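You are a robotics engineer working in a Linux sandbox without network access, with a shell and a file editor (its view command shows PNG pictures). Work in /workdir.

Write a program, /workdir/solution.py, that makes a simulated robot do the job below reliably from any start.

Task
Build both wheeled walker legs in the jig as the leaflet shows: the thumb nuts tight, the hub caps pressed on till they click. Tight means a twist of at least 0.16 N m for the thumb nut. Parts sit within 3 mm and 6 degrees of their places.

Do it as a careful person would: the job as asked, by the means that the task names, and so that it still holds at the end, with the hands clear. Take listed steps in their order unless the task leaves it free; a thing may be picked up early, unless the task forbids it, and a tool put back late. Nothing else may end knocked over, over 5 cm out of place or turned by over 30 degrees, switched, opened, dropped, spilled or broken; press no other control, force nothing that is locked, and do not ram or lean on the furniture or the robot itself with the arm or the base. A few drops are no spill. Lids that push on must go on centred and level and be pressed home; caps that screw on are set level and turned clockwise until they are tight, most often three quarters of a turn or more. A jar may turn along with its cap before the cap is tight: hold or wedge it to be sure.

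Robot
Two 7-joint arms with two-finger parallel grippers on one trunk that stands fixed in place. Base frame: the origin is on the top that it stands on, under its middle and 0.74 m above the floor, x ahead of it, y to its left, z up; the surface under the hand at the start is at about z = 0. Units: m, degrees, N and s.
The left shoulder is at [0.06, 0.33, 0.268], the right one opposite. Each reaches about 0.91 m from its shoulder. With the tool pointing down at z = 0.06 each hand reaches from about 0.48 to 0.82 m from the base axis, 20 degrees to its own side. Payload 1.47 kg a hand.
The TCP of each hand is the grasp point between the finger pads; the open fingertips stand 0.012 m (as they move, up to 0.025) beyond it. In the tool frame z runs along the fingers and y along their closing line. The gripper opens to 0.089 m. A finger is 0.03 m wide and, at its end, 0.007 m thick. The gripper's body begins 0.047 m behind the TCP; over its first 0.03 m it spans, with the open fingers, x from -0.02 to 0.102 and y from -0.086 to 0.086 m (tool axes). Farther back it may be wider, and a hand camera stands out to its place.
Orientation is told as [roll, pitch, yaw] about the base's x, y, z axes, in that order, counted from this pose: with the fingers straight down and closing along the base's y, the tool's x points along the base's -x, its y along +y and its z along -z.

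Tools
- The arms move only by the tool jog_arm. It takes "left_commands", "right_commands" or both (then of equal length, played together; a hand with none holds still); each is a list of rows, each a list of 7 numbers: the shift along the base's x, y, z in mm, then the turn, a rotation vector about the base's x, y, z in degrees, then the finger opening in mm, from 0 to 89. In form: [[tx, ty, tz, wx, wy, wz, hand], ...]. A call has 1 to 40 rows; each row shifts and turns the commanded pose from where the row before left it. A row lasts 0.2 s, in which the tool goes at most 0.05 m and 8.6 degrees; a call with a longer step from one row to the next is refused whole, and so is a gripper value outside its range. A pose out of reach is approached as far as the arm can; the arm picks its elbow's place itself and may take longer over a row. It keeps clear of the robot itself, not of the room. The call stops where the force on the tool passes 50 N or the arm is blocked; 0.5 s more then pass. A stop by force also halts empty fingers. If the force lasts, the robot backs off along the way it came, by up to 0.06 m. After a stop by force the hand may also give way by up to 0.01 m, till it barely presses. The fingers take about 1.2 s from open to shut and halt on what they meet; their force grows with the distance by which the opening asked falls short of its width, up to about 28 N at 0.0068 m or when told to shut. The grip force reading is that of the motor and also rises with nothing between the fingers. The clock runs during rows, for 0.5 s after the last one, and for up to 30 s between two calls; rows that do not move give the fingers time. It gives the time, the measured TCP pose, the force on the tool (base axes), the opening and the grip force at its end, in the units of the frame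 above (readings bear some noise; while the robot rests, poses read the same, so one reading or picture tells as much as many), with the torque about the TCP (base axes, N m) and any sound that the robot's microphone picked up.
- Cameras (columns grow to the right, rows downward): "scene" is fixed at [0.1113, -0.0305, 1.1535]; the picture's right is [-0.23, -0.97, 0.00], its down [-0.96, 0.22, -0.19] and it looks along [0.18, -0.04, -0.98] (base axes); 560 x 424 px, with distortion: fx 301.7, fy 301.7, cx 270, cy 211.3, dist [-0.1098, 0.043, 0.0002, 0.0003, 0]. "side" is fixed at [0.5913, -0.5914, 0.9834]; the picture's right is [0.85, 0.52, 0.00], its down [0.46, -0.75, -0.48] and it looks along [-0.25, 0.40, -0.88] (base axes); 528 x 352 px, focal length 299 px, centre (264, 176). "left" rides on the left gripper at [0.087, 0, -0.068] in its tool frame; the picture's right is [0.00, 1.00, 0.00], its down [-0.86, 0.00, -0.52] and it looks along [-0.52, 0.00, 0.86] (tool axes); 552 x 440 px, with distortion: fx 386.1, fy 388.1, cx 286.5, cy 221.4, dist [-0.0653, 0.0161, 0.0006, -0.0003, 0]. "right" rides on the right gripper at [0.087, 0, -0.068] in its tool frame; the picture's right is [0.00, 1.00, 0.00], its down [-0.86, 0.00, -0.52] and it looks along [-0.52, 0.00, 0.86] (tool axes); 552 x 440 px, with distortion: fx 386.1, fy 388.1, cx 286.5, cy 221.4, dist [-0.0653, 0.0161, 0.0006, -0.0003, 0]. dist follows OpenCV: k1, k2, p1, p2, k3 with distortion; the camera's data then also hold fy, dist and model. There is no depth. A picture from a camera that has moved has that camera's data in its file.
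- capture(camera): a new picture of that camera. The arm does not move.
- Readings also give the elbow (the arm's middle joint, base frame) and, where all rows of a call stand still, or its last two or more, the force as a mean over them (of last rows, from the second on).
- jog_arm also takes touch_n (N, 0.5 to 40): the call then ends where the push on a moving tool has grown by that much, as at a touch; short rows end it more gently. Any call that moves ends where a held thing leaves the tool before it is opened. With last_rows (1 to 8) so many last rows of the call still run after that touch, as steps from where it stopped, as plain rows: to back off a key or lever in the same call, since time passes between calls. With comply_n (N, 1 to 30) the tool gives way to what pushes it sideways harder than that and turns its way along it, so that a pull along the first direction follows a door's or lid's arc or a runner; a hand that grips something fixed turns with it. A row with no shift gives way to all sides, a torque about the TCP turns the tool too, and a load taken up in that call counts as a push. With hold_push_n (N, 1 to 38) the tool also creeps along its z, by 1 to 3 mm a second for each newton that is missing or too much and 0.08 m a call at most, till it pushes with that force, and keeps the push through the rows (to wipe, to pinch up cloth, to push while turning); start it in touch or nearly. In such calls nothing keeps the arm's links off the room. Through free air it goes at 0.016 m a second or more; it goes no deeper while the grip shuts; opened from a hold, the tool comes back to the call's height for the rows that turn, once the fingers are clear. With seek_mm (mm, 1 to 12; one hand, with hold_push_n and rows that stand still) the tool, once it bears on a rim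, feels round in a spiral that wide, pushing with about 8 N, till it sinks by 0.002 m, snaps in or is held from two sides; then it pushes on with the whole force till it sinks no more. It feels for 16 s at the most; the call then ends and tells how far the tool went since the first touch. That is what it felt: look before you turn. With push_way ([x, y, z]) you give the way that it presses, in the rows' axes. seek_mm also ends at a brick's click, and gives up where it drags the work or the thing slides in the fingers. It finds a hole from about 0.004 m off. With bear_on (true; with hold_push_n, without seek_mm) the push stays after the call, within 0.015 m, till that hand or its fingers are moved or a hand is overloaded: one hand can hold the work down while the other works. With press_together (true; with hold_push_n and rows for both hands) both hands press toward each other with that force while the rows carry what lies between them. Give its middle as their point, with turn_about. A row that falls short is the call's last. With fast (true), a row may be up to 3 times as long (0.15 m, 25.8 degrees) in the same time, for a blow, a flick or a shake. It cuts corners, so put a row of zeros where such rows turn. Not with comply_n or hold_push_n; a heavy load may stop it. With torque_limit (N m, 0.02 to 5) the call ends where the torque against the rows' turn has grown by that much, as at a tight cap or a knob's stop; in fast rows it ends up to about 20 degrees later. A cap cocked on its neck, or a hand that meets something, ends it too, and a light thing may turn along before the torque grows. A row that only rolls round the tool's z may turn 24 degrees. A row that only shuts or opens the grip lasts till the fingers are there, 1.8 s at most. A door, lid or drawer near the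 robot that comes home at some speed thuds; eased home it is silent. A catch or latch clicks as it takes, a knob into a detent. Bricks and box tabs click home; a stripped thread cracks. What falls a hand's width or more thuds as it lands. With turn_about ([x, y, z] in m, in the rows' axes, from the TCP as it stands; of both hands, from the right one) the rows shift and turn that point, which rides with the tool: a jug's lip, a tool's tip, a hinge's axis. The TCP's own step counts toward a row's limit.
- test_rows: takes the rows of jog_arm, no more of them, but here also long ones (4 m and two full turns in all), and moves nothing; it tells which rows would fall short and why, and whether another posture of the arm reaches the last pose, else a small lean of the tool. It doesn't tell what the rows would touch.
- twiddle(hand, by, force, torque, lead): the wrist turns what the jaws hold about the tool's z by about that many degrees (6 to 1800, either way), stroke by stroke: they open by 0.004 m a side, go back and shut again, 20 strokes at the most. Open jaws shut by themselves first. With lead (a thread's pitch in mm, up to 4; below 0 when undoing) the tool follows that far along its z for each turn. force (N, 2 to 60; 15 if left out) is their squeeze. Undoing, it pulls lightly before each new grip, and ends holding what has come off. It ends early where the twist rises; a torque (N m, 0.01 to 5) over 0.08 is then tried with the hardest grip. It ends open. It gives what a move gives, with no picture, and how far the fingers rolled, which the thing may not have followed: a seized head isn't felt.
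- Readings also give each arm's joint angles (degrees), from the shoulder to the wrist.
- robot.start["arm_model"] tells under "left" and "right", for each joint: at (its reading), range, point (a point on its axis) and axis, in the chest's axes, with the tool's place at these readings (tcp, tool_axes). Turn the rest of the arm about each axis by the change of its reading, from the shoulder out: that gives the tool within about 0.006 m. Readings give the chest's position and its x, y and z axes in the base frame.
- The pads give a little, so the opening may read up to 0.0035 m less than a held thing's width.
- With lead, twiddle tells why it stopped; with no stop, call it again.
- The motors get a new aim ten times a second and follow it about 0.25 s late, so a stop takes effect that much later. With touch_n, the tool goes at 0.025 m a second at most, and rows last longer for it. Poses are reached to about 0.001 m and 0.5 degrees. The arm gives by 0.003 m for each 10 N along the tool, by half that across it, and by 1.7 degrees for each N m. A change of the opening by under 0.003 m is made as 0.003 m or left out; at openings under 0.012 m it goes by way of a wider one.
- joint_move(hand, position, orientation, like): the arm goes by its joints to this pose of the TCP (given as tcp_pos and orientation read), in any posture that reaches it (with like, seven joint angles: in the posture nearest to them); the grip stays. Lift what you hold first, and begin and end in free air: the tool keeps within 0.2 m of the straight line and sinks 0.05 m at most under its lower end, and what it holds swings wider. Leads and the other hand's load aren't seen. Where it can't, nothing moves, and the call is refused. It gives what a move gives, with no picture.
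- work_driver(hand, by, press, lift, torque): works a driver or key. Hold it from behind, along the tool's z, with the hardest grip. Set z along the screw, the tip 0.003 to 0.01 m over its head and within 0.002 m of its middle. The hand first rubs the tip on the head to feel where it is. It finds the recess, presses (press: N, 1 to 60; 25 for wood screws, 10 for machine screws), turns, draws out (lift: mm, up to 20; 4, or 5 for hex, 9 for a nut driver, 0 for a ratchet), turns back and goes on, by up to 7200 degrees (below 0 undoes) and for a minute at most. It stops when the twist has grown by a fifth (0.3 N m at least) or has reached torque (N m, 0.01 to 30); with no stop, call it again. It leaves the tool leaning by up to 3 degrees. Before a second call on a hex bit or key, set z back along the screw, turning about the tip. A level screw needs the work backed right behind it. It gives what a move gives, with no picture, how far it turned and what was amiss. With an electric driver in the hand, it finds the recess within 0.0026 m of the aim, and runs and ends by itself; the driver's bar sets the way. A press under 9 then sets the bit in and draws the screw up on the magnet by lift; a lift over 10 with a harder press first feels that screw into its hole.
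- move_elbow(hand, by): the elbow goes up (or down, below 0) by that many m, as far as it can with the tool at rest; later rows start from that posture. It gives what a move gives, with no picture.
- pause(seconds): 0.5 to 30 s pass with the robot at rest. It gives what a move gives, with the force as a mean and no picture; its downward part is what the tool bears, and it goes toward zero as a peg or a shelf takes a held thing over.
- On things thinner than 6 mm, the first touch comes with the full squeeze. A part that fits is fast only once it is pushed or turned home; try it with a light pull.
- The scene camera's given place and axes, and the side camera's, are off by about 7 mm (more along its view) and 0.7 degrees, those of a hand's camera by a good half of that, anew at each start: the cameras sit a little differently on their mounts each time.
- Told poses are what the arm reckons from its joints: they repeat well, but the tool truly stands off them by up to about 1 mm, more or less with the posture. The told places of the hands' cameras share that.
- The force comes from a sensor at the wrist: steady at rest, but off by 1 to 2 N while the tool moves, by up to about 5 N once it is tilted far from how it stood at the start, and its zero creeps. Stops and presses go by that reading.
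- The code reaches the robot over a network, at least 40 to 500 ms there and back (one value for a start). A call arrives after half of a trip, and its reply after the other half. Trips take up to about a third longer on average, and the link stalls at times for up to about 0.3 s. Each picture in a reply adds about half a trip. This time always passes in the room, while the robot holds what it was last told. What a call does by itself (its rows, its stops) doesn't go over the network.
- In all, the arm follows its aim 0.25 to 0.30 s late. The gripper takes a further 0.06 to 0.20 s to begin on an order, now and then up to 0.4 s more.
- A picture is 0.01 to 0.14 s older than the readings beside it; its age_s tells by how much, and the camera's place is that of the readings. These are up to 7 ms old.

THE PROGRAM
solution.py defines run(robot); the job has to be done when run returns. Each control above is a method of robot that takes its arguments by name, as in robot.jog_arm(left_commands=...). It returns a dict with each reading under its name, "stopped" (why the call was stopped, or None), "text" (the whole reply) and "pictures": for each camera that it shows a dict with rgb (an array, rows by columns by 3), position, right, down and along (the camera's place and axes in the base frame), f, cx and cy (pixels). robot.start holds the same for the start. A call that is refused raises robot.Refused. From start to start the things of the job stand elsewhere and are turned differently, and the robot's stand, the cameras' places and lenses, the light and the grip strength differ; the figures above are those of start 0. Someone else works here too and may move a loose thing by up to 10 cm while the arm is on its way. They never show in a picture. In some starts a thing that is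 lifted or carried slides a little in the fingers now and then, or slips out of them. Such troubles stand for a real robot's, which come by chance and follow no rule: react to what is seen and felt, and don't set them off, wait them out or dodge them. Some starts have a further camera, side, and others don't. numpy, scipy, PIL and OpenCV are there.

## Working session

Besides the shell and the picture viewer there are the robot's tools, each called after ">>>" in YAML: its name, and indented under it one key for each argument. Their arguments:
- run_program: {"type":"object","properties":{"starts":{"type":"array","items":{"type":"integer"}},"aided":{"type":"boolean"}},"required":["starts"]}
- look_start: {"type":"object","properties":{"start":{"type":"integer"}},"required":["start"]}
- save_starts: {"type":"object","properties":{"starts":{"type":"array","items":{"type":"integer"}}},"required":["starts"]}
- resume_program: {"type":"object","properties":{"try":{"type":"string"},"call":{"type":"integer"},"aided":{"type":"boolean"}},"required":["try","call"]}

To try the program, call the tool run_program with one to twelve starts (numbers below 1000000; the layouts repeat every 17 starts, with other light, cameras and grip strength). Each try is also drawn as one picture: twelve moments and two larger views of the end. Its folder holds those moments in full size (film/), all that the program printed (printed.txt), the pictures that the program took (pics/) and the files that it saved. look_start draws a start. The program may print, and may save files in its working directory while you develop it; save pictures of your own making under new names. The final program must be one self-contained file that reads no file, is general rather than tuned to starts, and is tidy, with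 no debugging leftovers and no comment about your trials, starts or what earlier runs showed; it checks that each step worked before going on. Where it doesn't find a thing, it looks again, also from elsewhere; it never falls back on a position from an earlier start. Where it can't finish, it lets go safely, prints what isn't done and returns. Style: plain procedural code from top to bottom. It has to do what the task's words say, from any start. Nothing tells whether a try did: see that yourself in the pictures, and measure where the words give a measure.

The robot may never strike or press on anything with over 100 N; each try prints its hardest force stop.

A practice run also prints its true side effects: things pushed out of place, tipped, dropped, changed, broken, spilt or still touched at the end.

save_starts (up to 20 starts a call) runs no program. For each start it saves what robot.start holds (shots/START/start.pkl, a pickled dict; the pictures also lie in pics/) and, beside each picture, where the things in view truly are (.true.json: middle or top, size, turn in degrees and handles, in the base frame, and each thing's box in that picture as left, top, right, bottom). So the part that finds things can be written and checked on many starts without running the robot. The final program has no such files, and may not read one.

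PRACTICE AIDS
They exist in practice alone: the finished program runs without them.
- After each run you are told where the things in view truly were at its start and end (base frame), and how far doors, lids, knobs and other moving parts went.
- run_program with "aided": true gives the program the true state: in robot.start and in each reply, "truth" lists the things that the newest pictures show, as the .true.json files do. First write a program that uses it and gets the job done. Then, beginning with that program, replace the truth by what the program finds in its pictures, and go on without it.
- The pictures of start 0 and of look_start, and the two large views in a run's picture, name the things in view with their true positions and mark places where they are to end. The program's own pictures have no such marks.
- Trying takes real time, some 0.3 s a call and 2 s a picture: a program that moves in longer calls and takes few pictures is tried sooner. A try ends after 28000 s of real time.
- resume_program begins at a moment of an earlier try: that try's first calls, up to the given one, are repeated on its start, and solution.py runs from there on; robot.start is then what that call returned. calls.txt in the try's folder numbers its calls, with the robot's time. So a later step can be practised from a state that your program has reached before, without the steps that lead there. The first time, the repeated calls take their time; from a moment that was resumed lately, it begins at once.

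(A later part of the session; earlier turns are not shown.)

```bash
cd /workdir && sed -n 1,420p src/e_job.py
```

```text
# ---------------------------------------------------------------- taking a part

SPARE = 0.013
STRADDLE = 0.013
TIGHT = 0.19
ROLLING = {"nut": 180, "bearing": 60}
STARTED = {"spacer": 0.004, "bearing": 0.004, "wheel": 0.008, "nut": 0.0015, "cap": 0.008}
LANDS_AT = {"bearing": 0.1004, "nut": 0.0983, "cap": 0.0855}
TILTS = (20, 30, 40, 50)


def others(thing):
    return [other for other in world.things if other is not thing]


def roomy(poses, opening, things, least=0.0015):
    """The poses at which the hand and its camera's view are clear of the things, with a penalty where only just."""
    if not poses:
        return []
    balls = np.vstack([gripper_balls(opening), chain(CAMERA_AT, (0.025, 0, -0.005), 0.008)])
    gaps = table_gap(np.array([balls[:, :3] @ R.T + p for p, R, _ in poses]), balls[:, 3], footprints(things))
    return [(p, R, penalty + 4 * max(1 - gap / 0.014, 0) ** 2) for (p, R, penalty), gap in zip(poses, gaps)
            if gap > least]


def grasp_poses(thing, tilts):
    """Tool poses to take a thing with: a leg across its tube with the camera away from the axle, others any way."""
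    part = PARTS[thing.kind]
    if thing.kind == "leg":
        ways = [(on_thing(thing, (x, 0, 0)), thing.yaw + 180, tilt, 60 * abs(x + 0.01) + tilt / 10)
                for x in np.arange(-0.06, 0.045, 0.01) for tilt in tilts]
    else:
        ways = [(thing.p, yaw, tilt, tilt / 10) for yaw in range(0, 360, 10) for tilt in tilts]
    poses = []
    for foot, yaw, tilt, penalty in ways:
        R = tool_axes(yaw, tilt)
        tips = foot + UP * (part.hold + 0.007 * np.sin(np.radians(tilt))) + R[:, 0] * 0.008 * (tilt > 0)
        poses.append((tips - R[:, 2] * tip_depth(part.width), R, penalty))
    return poses


def grip_on(thing, hand, p, R):
    """Where a thing lies in the tool frame when it is taken at a pose."""
    return SimpleNamespace(hand=hand, thing=thing, at=R.T @ (thing.p - p), axes=R.T @ spin(thing.yaw))


def plan_holding(grip, opening, poses, **options):
    """The best posture for one of the poses, as if the hand had this grip."""
    kept = world.opening, world.grip
    world.opening, world.grip = {**world.opening, grip.hand: opening}, grip
    plan = choose_posture(grip.hand, poses, top=HOVER, **options) if poses else None
    world.opening, world.grip = kept
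    return plan


def plan_grasp(thing, among, hand, tilts=(0,)):
    """The best posture for a hand to take a thing from among others, with the fingers closer in where it is tight."""
    if apart(thing.p, SHOULDER[hand]) < 0.72:
        for spare in (SPARE, 0.008, 0.0045):
            opening = PARTS[thing.kind].width + spare
            poses = roomy(grasp_poses(thing, tilts), opening, among)
            plan = poses and plan_holding(grip_on(thing, hand, *poses[len(poses) // 2][:2]), opening, poses)
            if plan:
                plan.thing, plan.opening, plan.cost = thing, opening, plan.cost + 400 * (SPARE - spare)
                return plan
    return None


def within_reach(thing, among, hands=HANDS):
    return any(plan_grasp(thing, among, hand) for hand in sorted(hands, key=lambda h: apart(thing.p, SHOULDER[h])))


def carrying(grip, foot, yaw):
    """The tool's pose with the held part standing upright at a place."""
    R = spin(yaw) @ grip.axes.T
    return foot - R @ grip.at, R


def foot_of(grip):
    return tcp(grip.hand) + axes_of(grip.hand) @ grip.at


def fit_held(view, grip):
    """The grip with the part where the picture shows it between the fingers.

    Only a leg is long enough to show in one picture how deep and how level it is held.
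    """
    def scene(x):
        at, axes = grip.at + x[:3], turn([0, x[3], x[4]]) @ grip.axes
        return [(view, (corners @ axes.T + at) @ view.tool_R.T + view.tool_p, tint)
                for corners, tint in LOOKS[grip.thing.kind]]

    spread = (0.004, 0.002, 0.004, 0.05, 0.01) if grip.thing.kind == "leg" else (0.004, 0.0005, 1e-6, 1e-6, 1e-6)
    x, seen, found = fit(scene, np.zeros(5), spread, (16, 10, 6, 3, 2, 2))
    return SimpleNamespace(**{**vars(grip), "at": grip.at + x[:3], "axes": turn([0, x[3], 0]) @ grip.axes,
                              "match": seen @ found / max(seen.sum(), 1e-6)})


def squeeze(hand, kind):
    set_fingers(hand, PARTS[kind].width - 0.008)


def let_go(hand, kind):
    world.grip = None
    set_fingers(hand, PARTS[kind].width + SPARE)


def descend(hand, p, R, step, force):
    """Goes down to a pose and corrects the way on it; tells whether it got there without meeting anything."""
    for share in (0.4, 1.0):
        if glide(hand, at_height(p, tcp(hand)[2] + share * (p[2] - tcp(hand)[2])), R, step=step, touch_n=force):
            return False
    return np.linalg.norm(tcp(hand) - p) < 0.0025


def take(plan):
    """Goes to a thing, looks at it closely and lifts it; tells whether it did, or has to plan anew."""
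    hand, R, kind, part = plan.hand, plan.R, plan.thing.kind, PARTS[plan.thing.kind]
    grip, expected = grip_on(plan.thing, hand, plan.p, R), new_thing(kind, plan.thing.p, plan.thing.yaw)
    set_fingers(hand, 0.089)
    if not travel(plan):
        log("no way")
        return False
    high = look(hand)
    notice(high)
    thing = grip.thing = min(loose(kind), key=lambda other: apart(other.p, expected.p), default=None)
    if thing is None or apart(thing.p, expected.p) > 0.006 or abs(wrap(thing.yaw - expected.yaw)) > 4:
        log("moved", thing and vars(thing))
        return False
    p, R = carrying(grip, thing.p, thing.yaw)
    world.opening[hand] = plan.opening
    if (not roomy([(p, R, 0)], plan.opening, others(thing), least=-0.0005)
            or glide(hand, p + UP * (part.height + 0.010), R, step=0.005, touch_n=8)):
        log("no room")
        return False
    low = look(hand, close=True)
    near = refine([low], thing, reaches=(14, 8, 4, 2.5, 2))
    both = refine([high, low], near, rise_spread=0.0005)
    log(kind, hand, "high", mm(thing.p), round(thing.yaw, 2), "low", mm(near.p - thing.p), f"m{near.match:.2f} s{near.seen:.2f}", "both", mm(both.p - thing.p), f"m{both.match:.2f}", true_of(thing))
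    if not still_there(low, near):
        forget(thing)
        return False
    if apart(near.p, thing.p) > 0.003:
        thing.p, thing.yaw = near.p, near.yaw
        return False
    p, R = carrying(grip, both.p, both.yaw)
    if not descend(hand, p, R, 0.003, 4):
        log("blocked", mm(tcp(hand) - p))
        world.barred[hand].append(plan.joints)
        return False
    squeeze(hand, kind)
    if not holds(hand, kind):
        log("bad width", width_of(hand))
        let_go(hand, kind)
        return False
    view = look(hand, close=True)
    grip.at = view.tool_R.T @ (both.p - view.tool_p) * [1, 0, 1]
    grip.first = fit_held(view, grip)
    log("gripped", width_of(hand), world.now[hand + "_finger_force"], "at", mm(grip.at), "seen", mm(grip.first.at - grip.at), round(grip.first.match, 2))
    if grip.first.match < 0.3:
        let_go(hand, kind)
        return False
    grip.at += (grip.first.at - grip.at) * [0.5, 0.5, 0]
    world.things.remove(thing)
    world.grip = grip
    rises = [0.002, 0.004, 0.006, 0.010]
    rest = max(HOVER - tcp(hand)[2] - sum(rises), 0.001)
    jog(hand, [(UP * step, STILL) for step in rises + [rest / 6] * 6])
    return True


def has_slid(view, grip):
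    """Whether the held part is no longer where it was when it was gripped."""
    now = fit_held(view, grip)
    log("   held", mm(now.at - grip.first.at), round(now.match, 2))
    return now.match < 0.3 or np.linalg.norm(now.at - grip.first.at) > 0.001


def plan_carry(grip, places, among, **options):
    """The best posture to set the held part down in, at one of the places (foot, yaw, penalty)."""
    opening = PARTS[grip.thing.kind].width + SPARE
    poses = roomy([(*carrying(grip, foot, yaw), penalty) for foot, yaw, penalty in places], opening, among)
    plan = plan_holding(grip, opening, poses, **options)
    if plan:
        plan.foot, plan.yaw = plan.p + plan.R @ grip.at, np.degrees(np.arctan2(*(plan.R @ grip.axes)[1::-1, 0]))
    return plan


def plan_fitting(grip, pocket, seat):
    """The best posture to bring the held part to its seat in."""
    kind = grip.thing.kind
    if kind == "leg":
        return plan_carry(grip, [(on_thing(world.jig, (0, pocket, seat)), world.jig.yaw, 0)], others(grip.thing))
    beside = [other for other in others(grip.thing) if other not in world.stacks[pocket][1:]]
    for backing, penalty in ((0.062, 0), (0.028, 6)):
        places = [(at_height(axle_of(pocket), seat), yaw, penalty) for yaw in range(0, 360, 10)]
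        plan = plan_carry(grip, places, beside, rolling=ROLLING.get(kind, 0), backing=backing)
        if plan:
            return plan
    return None


# ---------------------------------------------------------------- making room

def axle_of(pocket):
    stack = world.stacks[pocket]
    return on_thing(stack[0], (AXLE_X, 0, 0)) if stack else on_thing(world.jig, (AXLE_X, pocket, 0))


def wheels_to_come():
    return [new_thing("wheel", at_height(axle_of(pocket), dict(STEPS)["wheel"])) for pocket in world.stacks]


def free_round(thing, among):
    """The gap between a thing and other things as seen from above; none if it is not well on the table."""
    balls = part_balls(thing.kind)
    centres = on_thing(thing, balls[:, :3]) * [1, 1, 0]
    return table_gap(centres[None], balls[:, 3], footprints(among))[0] * on_table(centres, 0.055).all()


def put_aside(grip, hands=HANDS):
    """Sets the held part down on a free place of the table from which one of these hands can take it from above."""
    hand, kind = grip.hand, grip.thing.kind
    grid = np.dstack([*np.mgrid[-0.3:0.31:0.03, -0.51:0.52:0.03], np.zeros((21, 35))]).reshape(-1, 3) + world.jig.p
    grid = grid[on_table(grid, 0.055) & (grid[:, 0] > 0.16)]
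    for _ in range(10):
        among, places = world.things + wheels_to_come(), []
        for p in grid:
            penalty = 4 * apart(p, tcp(hand)) + 16 * sum((apart(p, SHOULDER[h]) - 0.45) ** 2 for h in {hand, *hands})
            for yaws in np.arange(0, 360, 20).reshape(18 if kind == "leg" else 1, -1):
                gap = free_round(new_thing(kind, p, yaws[0]), among)
                places += [(p, yaw, penalty + 4 * max(1 - gap / 0.07, 0)) for yaw in yaws if gap > 0.02]
        plan = plan_carry(grip, sorted(places, key=lambda place: place[2])[:450], among)
        if plan is None:
            break
        thing = new_thing(kind, at_height(plan.foot, 0), plan.yaw)
        grid = grid[np.linalg.norm(grid - thing.p, axis=1) > 0.05]
        if not within_reach(thing, among, hands) or not travel(plan):
            continue
        notice(look(hand), but=kind)
        if free_round(thing, world.things) < 0.015:
            continue
        if lower(hand, plan.p[2] + 0.02, 0.005, 4):
            lower(hand, plan.p[2] - 0.012, 0.001, 3)
        log("put aside", kind, mm(thing.p), "foot", mm(foot_of(grip)))
        if foot_of(grip)[2] < 0.03:
            let_go(hand, kind)
            world.things.append(thing)
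            return rise(hand)
    raise Stuck(f"there is no free place to set a {kind} down")


def shaded(thing, wheel):
    """Whether a thing could no longer be taken once a wheel hangs on its axle."""
    if apart(thing.p, wheel.p) > 0.2:
        return False
    among = [other for other in others(thing) if other.built or other.kind != "wheel"]
    return (apart(thing.p, wheel.p) < PARTS["wheel"].radius + PARTS[thing.kind].radius + 0.016
            or not within_reach(thing, among + [wheel]))


# ---------------------------------------------------------------- putting a part in its place

def clicked():
    return "snap" in world.heard or "click" in world.heard


def press(hand, p, R, least, most):
    """Pushes straight down until the tool is at a pose and pushes with least, or it clicks, or the push reaches most.

    The loaded arm gives way sideways, which each step takes out. It ends unloaded and tells how far above the pose.
    """
    zero, aim, twisted, sank = force_on(hand), tcp(hand), STILL, 0.0
    for _ in range(32):
        here, push = tcp(hand), force_on(hand) - zero
        above = here[2] - p[2]
        log("   press", mm(here - p), np.round(push, 1), np.round(twist_to(hand, R), 1), width_of(hand))
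        if push[2] > most or above < -0.004 or (above < 0.0008 and push[2] >= least) or clicked():
            break
        shift, twist = 0.8 * (p - here + 0.00015 * push), 0.6 * twist_to(hand, R)
        shift[2] = -0.002 - min(0.0001 * max(push[2], 0) + min(sank, max(above, 0)), 0.0003 * (most - push[2]))
        if move_by(hand, shift, twist, 0.002):
            return above
        aim, twisted, sank = aim + shift, twisted + twist, max(here[2] - tcp(hand)[2], 0)
    if push[2] > 3:
        move_by(hand, here - aim, -twisted, 0.003)
    return above


def roll_room(hand, way, most, p):
    """How far the tool can roll at a place close by, clockwise for way 1 and anticlockwise for way -1."""
    path = list(solve_joints(hand, p, axes_of(hand), joints_of(hand))[0])
    for angle in range(10, most + 1, 10):
        q, found = solve_joints(hand, p, spin(-way * angle) @ axes_of(hand), path[-1], 6)
        if not found[0]:
            break
        path.append(q[0])
    gap, slack = arm_gap(hand, path, [joints_of(OTHER[hand])]), slack_of(np.array(path), 6)
    free = (gap > min(gap[0] - 0.001, 0.008)) & (slack > min(slack[0] - 1, 5))
    return 10 * (int(np.cumprod(free).sum()) - 1)


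def wring_down(hand, p):
    """Works a tight part down its axle to a height by twisting it to and fro in a hard grip, under a light push."""
    world.opening[hand] = 0.0
    for _ in range(12):
        here = tcp(hand)
        if here[2] < p[2]:
            break
        ahead, back = (min(roll_room(hand, way, 50, at_height(here, p[2])), 45) for way in (1, -1))
        swings = (rolls(-ahead - back) + rolls(ahead + back)) * (1 if here[2] < p[2] + 0.010 else 2)
        jog(hand, [((p - here) * [0.5, 0.5, 0], STILL)] + rolls(ahead) + swings + rolls(-ahead), hold_push_n=9)
        log("   wrung", mm(tcp(hand) - p), force_on(hand), world.now[hand + "_wrist_torque"], width_of(hand))
        if here[2] - tcp(hand)[2] < 0.001:
            break


def press_home(hand, thing, R):
    """Presses a part down with the fingertips, which straddle the axle; tells how far above its seat it ends."""
    part, opening = PARTS[thing.kind], 0.0 if thing.kind == "cap" else STRADDLE
    p = thing.p + UP * (part.height + tip_depth(opening))
    glide(hand, at_height(tcp(hand), p[2] + 0.036), R)
    set_fingers(hand, opening)
    if width_of(hand) > opening + 0.004:
        let_go(hand, thing.kind)
        return 0.036
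    glide(hand, p + UP * 0.032, R, step=0.003)
    lower(hand, p[2] - 0.004, 0.002, 3)
    return press(hand, p, R, 42 if thing.kind == "cap" else 12, 42)


def in_place(hand, thing):
    """Lifts the hand off a part and sees whether that sits where it should, if need be from other sides."""
    glide(hand, at_height(tcp(hand), AXLE_TOP + 0.055))
    world.opening[hand] = 0.089
    glide(hand, at_height(tcp(hand), HOVER))
    for way, most in ((1, 0), (1, 60), (-1, 120)):
        if most:
            jog(hand, rolls(way * roll_room(hand, way, most, tcp(hand))))
        seen = refine([look(hand, close=True)], thing, LOOKS[thing.kind][:None if thing.kind == "leg" else 1])
        log(thing.kind, "in place?", mm(seen.p - thing.p), round(seen.yaw - thing.yaw, 2), f"m{seen.match:.2f} s{seen.seen:.2f}", true_of(thing))
        if seen.match > 0.45 and apart(seen.p, thing.p) < 0.003 and abs(seen.yaw - thing.yaw) < 2:
            if thing.kind == "leg":
                thing.p, thing.yaw = seen.p, seen.yaw
            return True
    raise Dropped


def lay_leg(grip, pocket, seat):
    """Lays the held leg between the blocks of a pocket, whose lead-ins centre it; tells whether it lies there."""
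    hand, leg, yaw = grip.hand, grip.thing, world.jig.yaw
    foot = on_thing(world.jig, (0, pocket, seat))
    for _ in range(4):
        glide(hand, *carrying(grip, foot + UP * 0.05, yaw))
        now = fit_held(look(hand, close=True), grip)
        log("   held", mm(now.at - grip.at), round(now.match, 2), np.round(Rotation.from_matrix(now.axes @ grip.axes.T).as_rotvec(degrees=True), 2))
        if now.match < 0.6:
            break
        grip.at, grip.axes = now.at * [1, 0, 1], now.axes
        for over in (0.028, 0.018):
            glide(hand, *carrying(grip, foot + UP * over, yaw), step=0.008)
        lower(hand, tcp(hand)[2] - 0.021, 0.001, 4)
        log("leg down", mm(foot_of(grip) - foot), force_on(hand), world.now[hand + "_wrist_torque"], world.now[hand + "_orientation"])
        if foot_of(grip)[2] < seat + 0.0125:
            let_go(hand, "leg")
            leg.p, leg.yaw = foot, yaw
            now = fit_held(look(hand, close=True), grip_on(leg, hand, tcp(hand), axes_of(hand)))
            higher_end = foot_of(now)[2] + 0.135 * abs(axes_of(hand)[2] @ now.axes[:, 0])
            log("   released", mm(foot_of(now) - foot), mm(higher_end - seat), round(now.match, 2), true_of(new_thing("leg", foot)))
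            if now.match > 0.6 and higher_end < seat + 0.005:
                return in_place(hand, leg)
            squeeze(hand, "leg")
            world.grip = grip
    return put_aside(grip)


def find_axle(views, pocket):
    """The foot of the leg under an axle, from what shows of the axle and of the last part on it."""
    leg, top = world.stacks[pocket][0], world.stacks[pocket][-1]
    lift = UP * (top.p[2] - leg.p[2])
    shapes = [(corners + lift, tint) for corners, tint in LOOKS[top.kind][:1] if top is not leg]
    if top.kind == "nut":
        shapes += [(corners + lift, tint) for corners, tint in LOOKS["nut"][1:]]
    else:
        shaft = lathe((0.004, lift[2] + PARTS[top.kind].height), (0.004, AXLE_TOP - 0.0015), (0.0029, AXLE_TOP))
        shapes += [(shaft, None), (circle(0.0029, AXLE_TOP), None)]
    return refine(views, new_thing("axle", axle_of(pocket)), shapes, reaches=(6, 3, 2, 2), rise_spread=0.0005)


def over_axle(grip, pocket, seat):
    """Brings the held part just over an axle's tip and gives the tool's pose with it seated.

    Gives None where the part has slid in the fingers or the axle does not show.
    """
    hand, kind = grip.hand, grip.thing.kind
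    top = axle_of(pocket) + UP * AXLE_TOP
    p, R = carrying(grip, top + UP * 0.022, grip.yaw)
    views = []
    for back in (grip.backing, 0.0)[:1 if kind in ("wheel", "cap") else 2]:
        glide(hand, p - R[:, 0] * back, R)
        views.append(look(hand, close=True))
    if has_slid(views[-1], grip):
        return None
    axle = find_axle(views, pocket)
    log("axle", mm(R.T @ (axle.p - axle_of(pocket))), f"m{axle.match:.2f} s{axle.seen:.2f}", mm(axle.p))
    if axle.match < 0.35 or apart(axle.p, top) > 0.005:
        return None
    for over in (0.016, 0.009, 0.005):
        p, R = carrying(grip, at_height(axle.p, top[2] + over), grip.yaw)
        glide(hand, p, R, step=0.015 if over > 0.01 else 0.004)
    log("   approach", mm(tcp(hand) - p), np.round(twist_to(hand, R), 2))
    return carrying(grip, at_height(axle.p, seat), grip.yaw)


def twist_on(hand):
    return float(world.now[hand + "_wrist_torque"][2])


def wind_back(hand, p, most):
    """Opens the fingers from the nut and rolls back, to stand upright at p."""
```

```bash
cd /workdir && sed -n '421,$p' src/e_job.py
```

```text
    set_fingers(hand, PARTS["nut"].width + 0.009)
    upright = np.degrees(np.cross(axes_of(hand)[:, 2], -UP))
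    jog(hand, [((p - tcp(hand)) / 3, upright / 3)] * 3 + rolls(-roll_room(hand, -1, most, p)))


def tighten(hand, p):
    """Turns a snug nut on with the hardest grip until it is tight or the fingers slip; gives the greatest twist."""
    wind_back(hand, p, 110)
    zero, peak = twist_on(hand), 0.0
    set_fingers(hand, 0.0)
    for step in range(roll_room(hand, 1, 110, p) // 5 if holds(hand, "nut") else 0):
        jog(hand, [(STILL, -UP * 2.5)] * 2)
        twist = twist_on(hand) - zero
        peak = max(peak, twist)
        log("   tighten", f"twist {twist:.2f}", zero, mm(tcp(hand) - p), force_on(hand), width_of(hand), world.now[hand + "_finger_force"])
        if peak > TIGHT + 0.04 or (peak > TIGHT and twist < peak - 0.03) or (step > 3 and peak < 0.04):
            break
    return peak


def screw_down(hand, p):
    """Turns the nut in the fingers down its thread stroke by stroke, gripping anew at p; tells whether it got tight."""
    world.grip, tries = None, 0
    for _ in range(60):
        ahead = roll_room(hand, 1, 320, p)
        snug = jog(hand, [(-UP * 0.0015, STILL)] + rolls(ahead), torque_limit=0.1)
        log("   stroke", ahead, bool(snug), mm(tcp(hand) - p), force_on(hand), world.now[hand + "_wrist_torque"], width_of(hand), joints_of(hand))
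        while snug and tries < 6:
            twist, tries = tighten(hand, p), tries + 1
            if twist > TIGHT:
                return True
            snug = twist > 0.1
        wind_back(hand, p, 320)
        squeeze(hand, "nut")
        if tries == 6 or not holds(hand, "nut"):
            break
    return False


def enter(grip, pocket, seat):
    """Starts the held part on an axle's tip and gives the tool's pose with it seated, or None if it does not go on."""
    hand, kind, tip = grip.hand, grip.thing.kind, axle_of(pocket)[2] + AXLE_TOP
    for _ in range(4):
        seated = over_axle(grip, pocket, seat)
        if seated is None:
            break
        on_tip = seated[0] + UP * (tip - seat)
        lower(hand, on_tip[2] - 0.010, 0.001, 3)
        log("entered", mm(foot_of(grip) - at_height(seated[0] + seated[1] @ grip.at, 0)), force_on(hand))
        if kind in ROLLING:
            wring_down(hand, on_tip - UP * STARTED[kind])
        if tcp(hand)[2] < on_tip[2] - STARTED[kind]:
            return seated
        glide(hand, tcp(hand) + UP * 0.022)
    return None


def thread(grip, pocket, seat):
    """Puts the held part on an axle and brings it home; tells whether it is there."""
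    hand, thing, kind, under = grip.hand, grip.thing, grip.thing.kind, world.stacks[pocket][-1]
    world.heard = ""
    seated = enter(grip, pocket, seat)
    if seated is None:
        return put_aside(grip)
    p, R = seated
    thing.p = at_height(p + R @ grip.at, seat)
    if kind == "nut":
        tight = screw_down(hand, at_height(thing.p, p[2]))
        let_go(hand, kind)
        if in_place(hand, thing) and not tight:
            raise Stuck("a nut does not get tight")
        return True
    if kind == "bearing":
        wring_down(hand, p + UP * (max(under.p[2] + PARTS[under.kind].height - PARTS[kind].hold - seat, 0) + 0.002))
    else:
        if tcp(hand)[2] > p[2] + 0.012:
            glide(hand, p + UP * 0.008, R, step=0.004, touch_n=5)
        lower(hand, p[2] - 0.002, 0.001, 4)
    home = kind in ("spacer", "wheel") and tcp(hand)[2] < p[2] + 0.0012
    log("let go", mm(tcp(hand) - p), force_on(hand))
    let_go(hand, kind)
    for _ in range(2):
        if not home:
            above = press_home(hand, thing, R)
            home = clicked() if kind == "cap" else abs(above) < 0.003
            log("pressed", mm(above), world.heard)
    if in_place(hand, thing) and not home:
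        raise Stuck(f"a {kind} does not go home")
    return True


# ---------------------------------------------------------------- the job

def cheapest(plans):
    return min(filter(None, plans), key=lambda plan: plan.cost, default=None)


def next_plan(kind, seat, pocket):
    """Which thing to take next for a step; if it is only to be put aside, also the hands that are to fit it later."""
    if not loose(kind):
        survey([kind], [], near=world.lost_at.get(kind))
    if not loose(kind):
        raise Stuck(f"a {kind} cannot be found")
    if kind == "wheel":
        wheel = wheels_to_come()[list(world.stacks).index(pocket)]
        for thing in world.things:
            if not thing.built and thing.kind not in ("board", "wheel") and shaded(thing, wheel):
                for tilts in ((0,), TILTS):
                    plan = cheapest(plan_grasp(thing, others(thing), hand, tilts) for hand in HANDS)
                    if plan:
                        return plan, HANDS
    choice = [thing for thing in loose(kind) if over_jig(thing.p)] or loose(kind)
    pose = min(grasp_poses(choice[0], (0,)), key=lambda pose: pose[2])[:2]
    fitting = {hand: plan_fitting(grip_on(choice[0], hand, *pose), pocket, seat) for hand in HANDS}
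    able = [hand for hand in HANDS if fitting[hand]]
    if not able:
        raise Stuck(f"neither hand can bring a {kind} to its place")
    for tilts in ((0,), TILTS):
        plans = list(filter(None, (plan_grasp(thing, others(thing), hand, tilts)
                                   for thing in choice for hand in HANDS)))
        for plan in plans:
            plan.cost += 8 * apart(plan.thing.p, axle_of(pocket))
            plan.cost += fitting[plan.hand].cost if plan.hand in able else 40
        if plans:
            plan = cheapest(plans)
            return plan, able if tilts == TILTS or plan.hand not in able else None
    raise Stuck(f"no {kind} is within reach")


def bring(grip, pocket, seat):
    """Carries the held part to the jig and fits it; tells whether it is in its place."""
    for _ in range(3):
        plan = plan_fitting(grip, pocket, seat)
        if plan and travel(plan, ROLLING.get(grip.thing.kind, 0)):
            grip.yaw, grip.backing = plan.yaw, plan.backing
            return (lay_leg if grip.thing.kind == "leg" else thread)(grip, pocket, seat)
    return put_aside(grip)


def landed(view, kind, seat, pocket):
    """The part that has fallen into its pocket or onto its axle, if the picture shows one there."""
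    place = on_thing(world.jig, (0, pocket, 0)) if kind == "leg" else axle_of(pocket)
    guess = new_thing(kind, at_height(place, LANDS_AT.get(kind, seat)), world.jig.yaw)
    thing = refine([view], guess)
    log("landed?", mm(thing.p - guess.p), f"m{thing.match:.2f} s{thing.seen:.2f}", true_of(thing))
    return [thing] if thing.seen > 0.4 and thing.match > 0.6 and apart(thing.p, guess.p) < 0.004 else []


def search_for(hand, kind, seat, pocket):
    """Looks for a part that has got away from a hand."""
    world.lost_at[kind], lacking, slipped = at_height(tcp(hand), 0), missing(kind), laden(hand)
    let_go(hand, kind)
    rise(hand)
    set_fingers(hand, 0.089)
    view = look(hand)
    if slipped:
        world.things += landed(view, kind, seat, pocket)
    notice(view)
    survey([kind], [view], near=world.lost_at[kind])
    if missing(kind) >= lacking:
        raise Stuck(f"a {kind} has got away and cannot be found")


def start_afresh():
    world.barred, world.visited = {hand: [] for hand in HANDS}, {hand: [] for hand in HANDS}


def build_step(kind, seat, pocket):
    """Fits one part, and tries again where it was moved, slipped or did not go on."""
    start_afresh()
    for _ in range(14):
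        plan, takers = next_plan(kind, seat, pocket)
        try:
            grip = take(plan) and world.grip
            if grip and (put_aside(grip, takers) if takers else bring(grip, pocket, seat)):
                grip.thing.built = True
                world.stacks[pocket].append(grip.thing)
                world.things.append(grip.thing)
                return
        except Dropped:
            log("DROPPED", mm(tcp(plan.hand)))
            search_for(plan.hand, plan.thing.kind, seat, pocket)
        rise(plan.hand)
    raise Stuck(f"a {kind} could not be fitted")


def get_ready():
    """Finds the jig, how the cameras sit on the hands, the leaflet and the parts."""
    start_afresh()
    first = {camera: make_view(picture, camera) for camera, picture in world.now["pictures"].items()}
    world.jig = find_jig(list(first.values()))
    world.leaflet = new_thing("leaflet", on_thing(world.jig, (0.17, 0, 0)))
    world.leaflet.half_width = 0.30
    views = tour("left") + tour("right")
    calibrate(views)
    views = [mounted(view, world.mount[view.camera]) for view in [first[hand] for hand in HANDS] + views]
    find_leaflet()
    for view in views:
        notice(view)
    survey(list(PARTS), views)


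def clear_away():
    """Sets down what is still held and takes both hands clear."""
    if world.grip:
        hand, kind = world.grip.hand, world.grip.thing.kind
        try:
            put_aside(world.grip)
        except (Stuck, Dropped, world.robot.Refused):
            world.grip = None
            lower(hand, 0.02, 0.004, 3)
            let_go(hand, kind)
    for hand in HANDS:
        rise(hand)
        set_fingers(hand, 0.089)
        p = at_height(tcp(hand), HOVER + 0.08)
        q, found = solve_joints(hand, p, axes_of(hand), joints_of(hand))
        if found[0] and arm_gap(hand, q, [joints_of(OTHER[hand])])[0] > 0.015:
            rise(hand, p[2])


def run(robot):
    world.robot, world.now, world.heard, world.grip = robot, robot.start, "", None
    world.rng, world.things, world.lost_at = np.random.default_rng(0), [], {}
    world.stacks = {POCKET_Y: [], -POCKET_Y: []}
    world.opening, world.mount = dict.fromkeys(HANDS, 0.089), dict.fromkeys(HANDS, np.zeros(6))
    todo = [(kind, seat, pocket) for kind, seat in STEPS for pocket in world.stacks]
    try:
        get_ready()
        while todo:
            build_step(*todo[0])
            todo.pop(0)
        print("Both walker legs are built.")
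    except (Stuck, robot.Refused) as why:
        rest = ", ".join(f"{'left' if pocket > 0 else 'right'} {kind}" for kind, _, pocket in todo)
        print(f"Not finished: {why}. Still to be fitted: {rest}.")
    clear_away()
```

```bash
cd /workdir && cat src/z_dev.py src/x_test.py src/x_exp2.py src/x_drop.py build.sh; cat dev/samples.py dev/offline.py dev/strip.py dev/ed.py
```

```text
# ================================================================ development hooks
import pickle, time, os
np.set_printoptions(precision=4, suppress=True, linewidth=200)
NAME = {'walker leg': 'leg', 'spacer': 'spacer', 'ball bearing': 'bearing', 'walker wheel': 'wheel', 'thumb nut': 'nut',
        'hub cap': 'cap', 'left parts board': 'board', 'right parts board': 'board'}
DEV = SimpleNamespace(n=0, calls=0, truth=[], t0=time.time())


def log(*a, when=True):
    if not when:
        return
    with open('log.txt', 'a') as f:
        print(f"[{DEV.calls} t{world.now.get('clock', 0):.0f} r{time.time() - DEV.t0:.0f}]", *a, file=f)


def mm(v):
    return np.round(np.asarray(v, float) * 1000, 2).tolist()


_call = call
def call(name, **arguments):
    DEV.calls += 1
    try:
        return _call(name, **arguments)
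    finally:
        r = world.now
        extra = {k: v for k, v in r.items() if not k.startswith(('left_', 'right_', 'chest', 'head', 'stop')) and 'joints allow' not in k and k not in ('text', 'clock', 'pictures', 'truth')}
        if any(word in r['text'].lower() for word in ('click', 'crack', 'thud', 'sound', 'heard')):
            log('    SOUND', [line for line in r['text'].splitlines() if any(word in line.lower() for word in ('click', 'crack', 'thud', 'sound', 'heard'))])
        if (r['stopped'] and 'changed by as much' not in r['stopped']) or extra:
            log('   ', name, 'stopped:', (r['stopped'] or '')[:90], extra)


def look(hand, close=False):
    call("pause", seconds=0.5)
    DEV.calls += 1
    r = world.robot.capture(camera=hand)
    DEV.truth = r.get('truth', [])
    v = make_view(r["pictures"][hand], hand, close)
    v.n = DEV.calls
    d = dict(vars(v)); d['rgb'] = r["pictures"][hand]['rgb']; d['clear'] = np.packbits(v.clear > 0); d['truth'] = DEV.truth
    d['now'] = {k: x for k, x in world.now.items() if k not in ('pictures', 'arm_model')}
    if SAVE_VIEWS:
        pickle.dump(d, open(f'view_{DEV.calls:04d}.pkl', 'wb'))
    return v


def true_of(thing):
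    c = [t for t in DEV.truth if NAME.get(t['name']) == thing.kind]
    if not c:
        return None
    t = min(c, key=lambda t: apart(t['centre'], thing.p) + 0.2 * abs(t['foot_top_z'][0] - thing.p[2]))
    return f"true {t['centre'][:2]} z{t['foot_top_z']} tilt {t['tilt']} yaw {t['yaw']}"


def plain(x):
    if isinstance(x, SimpleNamespace):
        return ('ns', type(x).__name__, {k: plain(v) for k, v in vars(x).items()})
    if isinstance(x, list):
        return [plain(v) for v in x]
    if isinstance(x, dict):
        return {k: plain(v) for k, v in x.items()}
    return x


def unplain(x):
    if isinstance(x, tuple) and x and isinstance(x[0], str) and x[0] == 'ns':
        return (Thing if x[1] == 'Thing' else SimpleNamespace)(**{k: unplain(v) for k, v in x[2].items()})
    if isinstance(x, list):
        return [unplain(v) for v in x]
    if isinstance(x, dict):
        return {k: unplain(v) for k, v in x.items()}
    return x


def checkpoint(tag):
    log('CHECKPOINT', tag)
    state = {k: plain(v) for k, v in vars(world).items() if k not in ('robot', 'now', 'heard', 'grip')}
    pickle.dump((DEV.calls, state), open(f'state_{tag}.pkl', 'wb'))


def restore(robot, path):
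    DEV.calls, state = pickle.load(open(path, 'rb'))
    vars(world).update({k: unplain(v) for k, v in state.items()})
    world.robot, world.now, world.heard, world.grip = robot, robot.start, '', None
    world.lost_at = getattr(world, 'lost_at', {})
    start_afresh()
    for pocket, stack in world.stacks.items():
        stack[:] = [min((t for t in world.things if t.kind == s.kind and t.built), key=lambda t: np.linalg.norm(t.p - s.p)) for s in stack]


SAVE_VIEWS = True
RESUME, FIRST, LAST = None, 0, 14

_build_step, _get_ready, _run = build_step, get_ready, run
DEV.step = 0


def get_ready():
    if RESUME:
        return restore(world.robot, RESUME)
    _get_ready()
    log('mounts', {h: (mm(m[:3]), np.degrees(m[3:])) for h, m in world.mount.items()}, 'jig', mm(world.jig.p), world.jig.yaw, 'leaflet', vars(world.leaflet), {k: missing(k) for k in PARTS})
    checkpoint('0')


def build_step(*a):
    k = DEV.step
    DEV.step += 1
    if FIRST <= k < LAST:
        log('=====', k, a)
        try:
            _build_step(*a)
        except Exception as why:
            log('STUCK', why)
            raise
        checkpoint(str(k + 1))
        log('ALL DONE', when=k == 13)


def run(robot):
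    import traceback
    try:
        _run(robot)
    except Exception:
        log('CRASH', traceback.format_exc())


# practice only: let parts go on the way, and record how they land
import json
SMALL = [(0.303, -0.032, 0.343), (0.305, -0.031, 0.403), (0.414, -0.006, 0.321), (0.376, -0.026, 0.383)]


def all_true(kind):
    DEV.calls += 1
    return [t for t in world.robot.capture(camera='scene').get('truth', []) if NAME.get(t['name']) == kind]


def drop_one(kind, seat, pocket, rng):
    start_afresh()
    for _ in range(4):
        plan, takers = next_plan(kind, seat, pocket) if kind != 'wheel' else (cheapest(plan_grasp(t, others(t), h) for t in loose(kind) for h in HANDS), None)
        if take(plan):
            break
        rise(plan.hand)
    else:
        return
    grip, hand = world.grip, plan.hand
    way = (axle_of(pocket) - tcp(hand)) * [1, 1, 0]
    fitting = plan_fitting(grip, pocket, seat) if rng.random() < 0.6 else None
    if fitting and travel(fitting):
        way = -way + rng.normal(size=3) * [0.08, 0.08, 0]
    way = way / np.linalg.norm(way) * rng.uniform(0.012, 0.03)
    q, found = solve_joints(hand, tcp(hand) + np.arange(1, 7)[:, None] * way, axes_of(hand), np.tile(joints_of(hand), (6, 1)))
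    if not found.all() or arm_gap(hand, q, [joints_of(OTHER[hand])]).min() < 0.01:
        way = way * 0.15
    world.grip = None
    spin_ = rng.uniform(-4, 4)
    rows = [[*map(float, way * 1000), 0.0, 0.0, spin_, (world.opening[hand] + 0.02 * (k >= 1)) * 1000] for k in range(6)]
    call('jog_arm', **{hand + '_commands': rows})
    call('pause', seconds=3)
    set_fingers(hand, 0.089)
    first = look(hand)
    truth = [t for t in DEV.truth if NAME.get(t['name']) == kind] + all_true(kind)
    new = [t for t in truth if all(apart(t['centre'], o.p) > 0.008 for o in world.things if o.kind == kind)]
    log('FELL', kind, 'from', mm(tcp(hand)), 'view', first.n, json.dumps(new[:1]))
    if not new:
        return
    t = new[0]
    ghost = new_thing(kind, [*t['centre'][:2], t['foot_top_z'][0]], t['yaw'] + 90)
    ghost.built = True
    world.things.append(ghost)
    ns = []
    plan = best_plan(HANDS, [(at_height(ghost.p, HOVER), tool_axes(yaw), 0) for yaw in range(0, 360, 15)], rolling=90)
    if plan and travel(plan, 90):
        set_fingers(plan.hand, 0.089)
        for way_, most in ((1, 0), (1, 70), (-1, 140)):
            if most:
                jog(plan.hand, rolls(way_ * roll_room(plan.hand, way_, most, tcp(plan.hand))))
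            ns.append(look(plan.hand).n)
    log('SAMPLE', json.dumps(dict(kind=kind, first=first.n, views=ns, true=t)))
    checkpoint(f'd{first.n}')


def run(robot):
    import traceback
    world.robot, world.now, world.heard, world.grip = robot, robot.start, "", None
    world.rng, world.things, world.lost_at = np.random.default_rng(0), [], {}
    world.stacks = {POCKET_Y: [], -POCKET_Y: []}
    world.opening, world.mount = dict.fromkeys(HANDS, 0.089), dict.fromkeys(HANDS, np.zeros(6))
    key = tuple(np.round(robot.start['pictures']['left']['position'], 3).tolist())
    rng = np.random.default_rng(int(abs(sum(key)) * 1e5))
    get_ready()
    checkpoint('0')
    seats = dict(STEPS)
    if key in SMALL:
        for pocket in world.stacks:
            build_step('leg', 0.012, pocket)
        checkpoint('2')
        todo = ['spacer', 'spacer', 'bearing', 'bearing', 'nut', 'nut', 'cap', 'cap', 'wheel']
    else:
        todo = ['leg', 'leg']
    for k, kind in enumerate(todo):
        try:
            drop_one(kind, seats[kind], POCKET_Y * (-1) ** k, rng)
        except Exception:
            log('CRASH', traceback.format_exc())
            world.grip = None
            for hand in HANDS:
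                rise(hand)


# practice only: let go early once per step, to exercise the recovery
_over_axle, _lower = over_axle, lower
DEV.early = set()


def early(height):
    key = tuple(np.round(world.robot.start['pictures']['left']['position'], 3))
    mode = {(0.37, -0.083, 0.341): (1, 0.0), (0.376, 0.01, 0.33): (0, 0.012)}.get(key)
    if mode and DEV.step % 2 == mode[0] and DEV.step not in DEV.early:
        DEV.early.add(DEV.step)
        g = world.grip
        glide(g.hand, tcp(g.hand) + UP * mode[1] * height + UP * 1e-4)
        log('LET GO EARLY', mm(foot_of(g)))
        set_fingers(g.hand, PARTS[g.thing.kind].width + 0.012)


def over_axle(*a):
    r = _over_axle(*a)
    if r is not None:
        early(1)
    return r


def lower(hand, *a):
    if laden(hand) and world.grip.thing.kind == 'leg' and over_jig(tcp(hand)):
        early(0)
    return _lower(hand, *a)
#!/bin/sh
# usage: build.sh [job files...]
cd /workdir; cat src/a_head.py src/b_arm.py src/c_vision.py src/d_find.py "$@" > solution.py; python3 -m py_compile solution.py
from offline import *
import glob,re
def samples(runs='018'):
    S=[]
    for f in sorted(glob.glob(f'/workdir/runs/{runs}_*/log.txt')):
        for l in open(f):
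            if ' SAMPLE ' in l:
                s=json.loads(l.split(' SAMPLE ')[1]); s['run']=f[:-8]; S.append(s)
    return S
def views(g,s): return [getview(g,f"{s['run']}/view_{n:04d}.pkl") for n in s['views']]
if __name__=='__main__':
    g=load('d_find.py'); ims=[]
    for k,s in enumerate(samples()):
        if s['kind'] in sys.argv[3:] and s['views']:
            print(k,s['run'][-3:],s['kind'],s['true']['centre'],s['true']['tilt'])
            for v in views(g,s):
                r=int(sys.argv[1]); c=g['project'](v,np.array(s['true']['centre']))
                ims.append(draw(g,v,[],float(sys.argv[2]),(c,r) if r else None,mask=False))
    sheet(ims,6 if r==0 else 9)
import pickle, sys, json, time, numpy as np, cv2
np.set_printoptions(precision=3,suppress=True,linewidth=200)
def load(*extra):
    g={'log':lambda *a,**k:None,'mm':lambda v:np.round(np.asarray(v,float)*1000,2).tolist(),'true_of':lambda t:None}
    src=''.join(open('/workdir/src/'+f).read() for f in ('a_head.py','b_arm.py','c_vision.py')+extra)
    exec(compile(src,'sol','exec'),g); return g
def start(s): return pickle.load(open(f'/workdir/shots/{s}/start.pkl','rb'))
def truth(s): return json.load(open(f'/workdir/shots/{s}/pics/000_scene.true.json'))['things']
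def init(g,now,jig=(0.39,-0.06)):
    w=g['world']; w.now=now; w.rng=np.random.default_rng(0); w.heard=''
    w.opening={h:0.089 for h in g['HANDS']}; w.grip=None; w.lost_at={}; w.barred={'left':[],'right':[]}; w.visited={'left':[],'right':[]}; w.stacks={0.072:[],-0.072:[]}; w.mount={h:np.zeros(6) for h in g['HANDS']}
    w.jig=g['new_thing']('jig',[*jig,0]); w.leaflet=g['new_thing']('leaflet',[jig[0]+0.17,jig[1],0]); w.leaflet.half_width=0.30; w.things=[]
    return w

JIGS={0:(.389,-.16),1:(.389,-.06),2:(.389,-.11),3:(.339,-.01),4:(.339,-.11),5:(.339,-.01),6:(.339,-.11),7:(.389,-.06),8:(.389,-.06),9:(.339,-.01),10:(.239,.09),11:(.339,-.01),12:(.389,-.16),13:(.339,-.06),14:(.389,-.06),15:(.389,-.16),16:(.389,-.06)}
NAME={'walker leg':'leg','spacer':'spacer','ball bearing':'bearing','walker wheel':'wheel','thumb nut':'nut','hub cap':'cap','left parts board':'board','right parts board':'board'}
def alltruth(s):
    import glob
    T={}
    for f in glob.glob(f'/workdir/shots/{s}/pics/*.true.json'):
        for t in json.load(open(f))['things']: T[(t['name'],tuple(t['centre']))]=t
    return list(T.values())
def setup(g,s):
    w=init(g,start(s),JIGS[s%17]); T=alltruth(s)
    L=[t for t in T if 'leaflet' in t['name']][0]
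    w.leaflet=g['new_thing']('leaflet',[L['centre'][0]-0.0965,L['centre'][1],0],L['yaw']+90); w.leaflet.half_width=0.22
    w.things=[g['new_thing'](NAME[t['name']],[*t['centre'][:2],t['foot_top_z'][0]],t['yaw']+(90 if 'leg' in t['name'] else 0)) for t in T if t['name'] in NAME]
    if s%17==0 and sum(t.kind=='bearing' for t in w.things)<4:
        b=[t for t in w.things if t.kind=='board' and t.p[1]>0][0]; w.things.append(g['new_thing']('bearing',max((g['on_thing'](b,(k*0.058,0,0.02)) for k in (-1,1)),key=lambda p:p[1])))
    if sum(t.kind=='board' for t in w.things)<2:
        b=[t for t in w.things if t.kind=='board'][0]; P=[t.p for t in w.things if t.kind in('bearing','spacer') and g['apart'](t.p,b.p)>0.1]
        d=P[0]-P[1]; w.things.append(g['new_thing']('board',np.mean(P,0)*[1,1,0],np.degrees(np.arctan2(d[1],d[0]))))
    return w

def getview(g,path,mount=None):
    from types import SimpleNamespace
    d=pickle.load(open(path,'rb')); d['raw']=d['rgb']
    d['rgb']=cv2.GaussianBlur(np.asarray(d['rgb'],np.float32),(0,0),0.6)
    d['clear']=np.unpackbits(d['clear'])[:d['rgb'].shape[0]*d['rgb'].shape[1]].reshape(d['rgb'].shape[:2]).astype(np.float32)
    v=SimpleNamespace(**d)
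    return g['mounted'](v,mount[v.camera]) if mount else v
def getstate(g,path):
    from types import SimpleNamespace
    def un(x):
        if isinstance(x,tuple) and x and isinstance(x[0],str) and x[0]=='ns': return (g['Thing'] if x[1]=='Thing' else SimpleNamespace)(**{k:un(v) for k,v in x[2].items()})
        if isinstance(x,list): return [un(v) for v in x]
        if isinstance(x,dict): return {k:un(v) for k,v in x.items()}
        return x
    n,st=pickle.load(open(path,'rb')); vars(g['world']).update({k:un(v) for k,v in st.items()}); return g['world']
def draw(g,v,shapes,scale=1,crop=None,gamma=0.8,mask=True,dots=True):
    im=np.ascontiguousarray(v.raw[:,:,::-1]).copy(); im=(255*(im/255.)**gamma).astype(np.uint8)
    if mask: im[v.clear<0.5,0]=np.minimum(im[v.clear<0.5,0].astype(int)+60,255)
    x0,y0=0,0
    if crop is not None:
        c,r=crop; x0,y0=int(c[0]-r),int(c[1]-r); im=cv2.copyMakeBorder(im,300,300,300,300,0)[y0+300:y0+300+2*r,x0+300:x0+300+2*r]
    im=cv2.resize(im,None,fx=scale,fy=scale,interpolation=cv2.INTER_CUBIC)
    for corners in shapes:
        wts,_=g['outline'](v,corners); uv=(g['project'](v,wts@corners)-[x0,y0]+0.5)*scale-0.5
        for p in uv:
            if np.abs(p).max()<5000: cv2.circle(im,(int(round(p[0]*8)),int(round(p[1]*8))),8,(0,255,0),-1,cv2.LINE_AA,3)
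    cv2.putText(im,str(v.n),(3,14),0,0.5,(0,255,255),1)
    return im
def sheet(ims,cols,out='/workdir/pics/m0.png'):
    H=max(i.shape[0] for i in ims);W=max(i.shape[1] for i in ims)
    ims=[cv2.copyMakeBorder(i,0,H-i.shape[0],0,W-i.shape[1],0) for i in ims]
    while len(ims)%cols: ims.append(ims[0]*0)
    cv2.imwrite(out,np.vstack([np.hstack(ims[k:k+cols]) for k in range(0,len(ims),cols)]))
"""Writes the final program: the sources without their log lines."""
import re,sys
s=''.join(open('/workdir/src/'+f).read() for f in ('a_head.py','b_arm.py','c_vision.py','d_find.py','e_job.py'))
s=''.join(l for l in s.splitlines(True) if not re.match(r'\s*log\(',l)).rstrip()+'\n'
out=sys.argv[1] if len(sys.argv)>1 else '/workdir/solution.py'
open(out,'w').write(s); compile(s,out,'exec')
for k,l in enumerate(s.splitlines(),1):
    if len(l)>120: print('long',k,len(l),l[:70])
    if re.search(r'\b(mm|true_of|DEV)\b\s*[(.]',l): print('dev',k,l)
print(len(s.splitlines()),'lines')
def sub(f,a,b,n=1):
    f='/workdir/src/'+f; s=open(f).read(); assert s.count(a)==n,(f,a,s.count(a)); open(f,'w').write(s.replace(a,b))
def cut(f,a,b,new):
    """replace from start of a up to (not including) b"""
    f='/workdir/src/'+f; s=open(f).read(); i=s.index(a); j=s.index(b,i+1) if b else len(s); open(f,'w').write(s[:i]+new+s[j:])
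```

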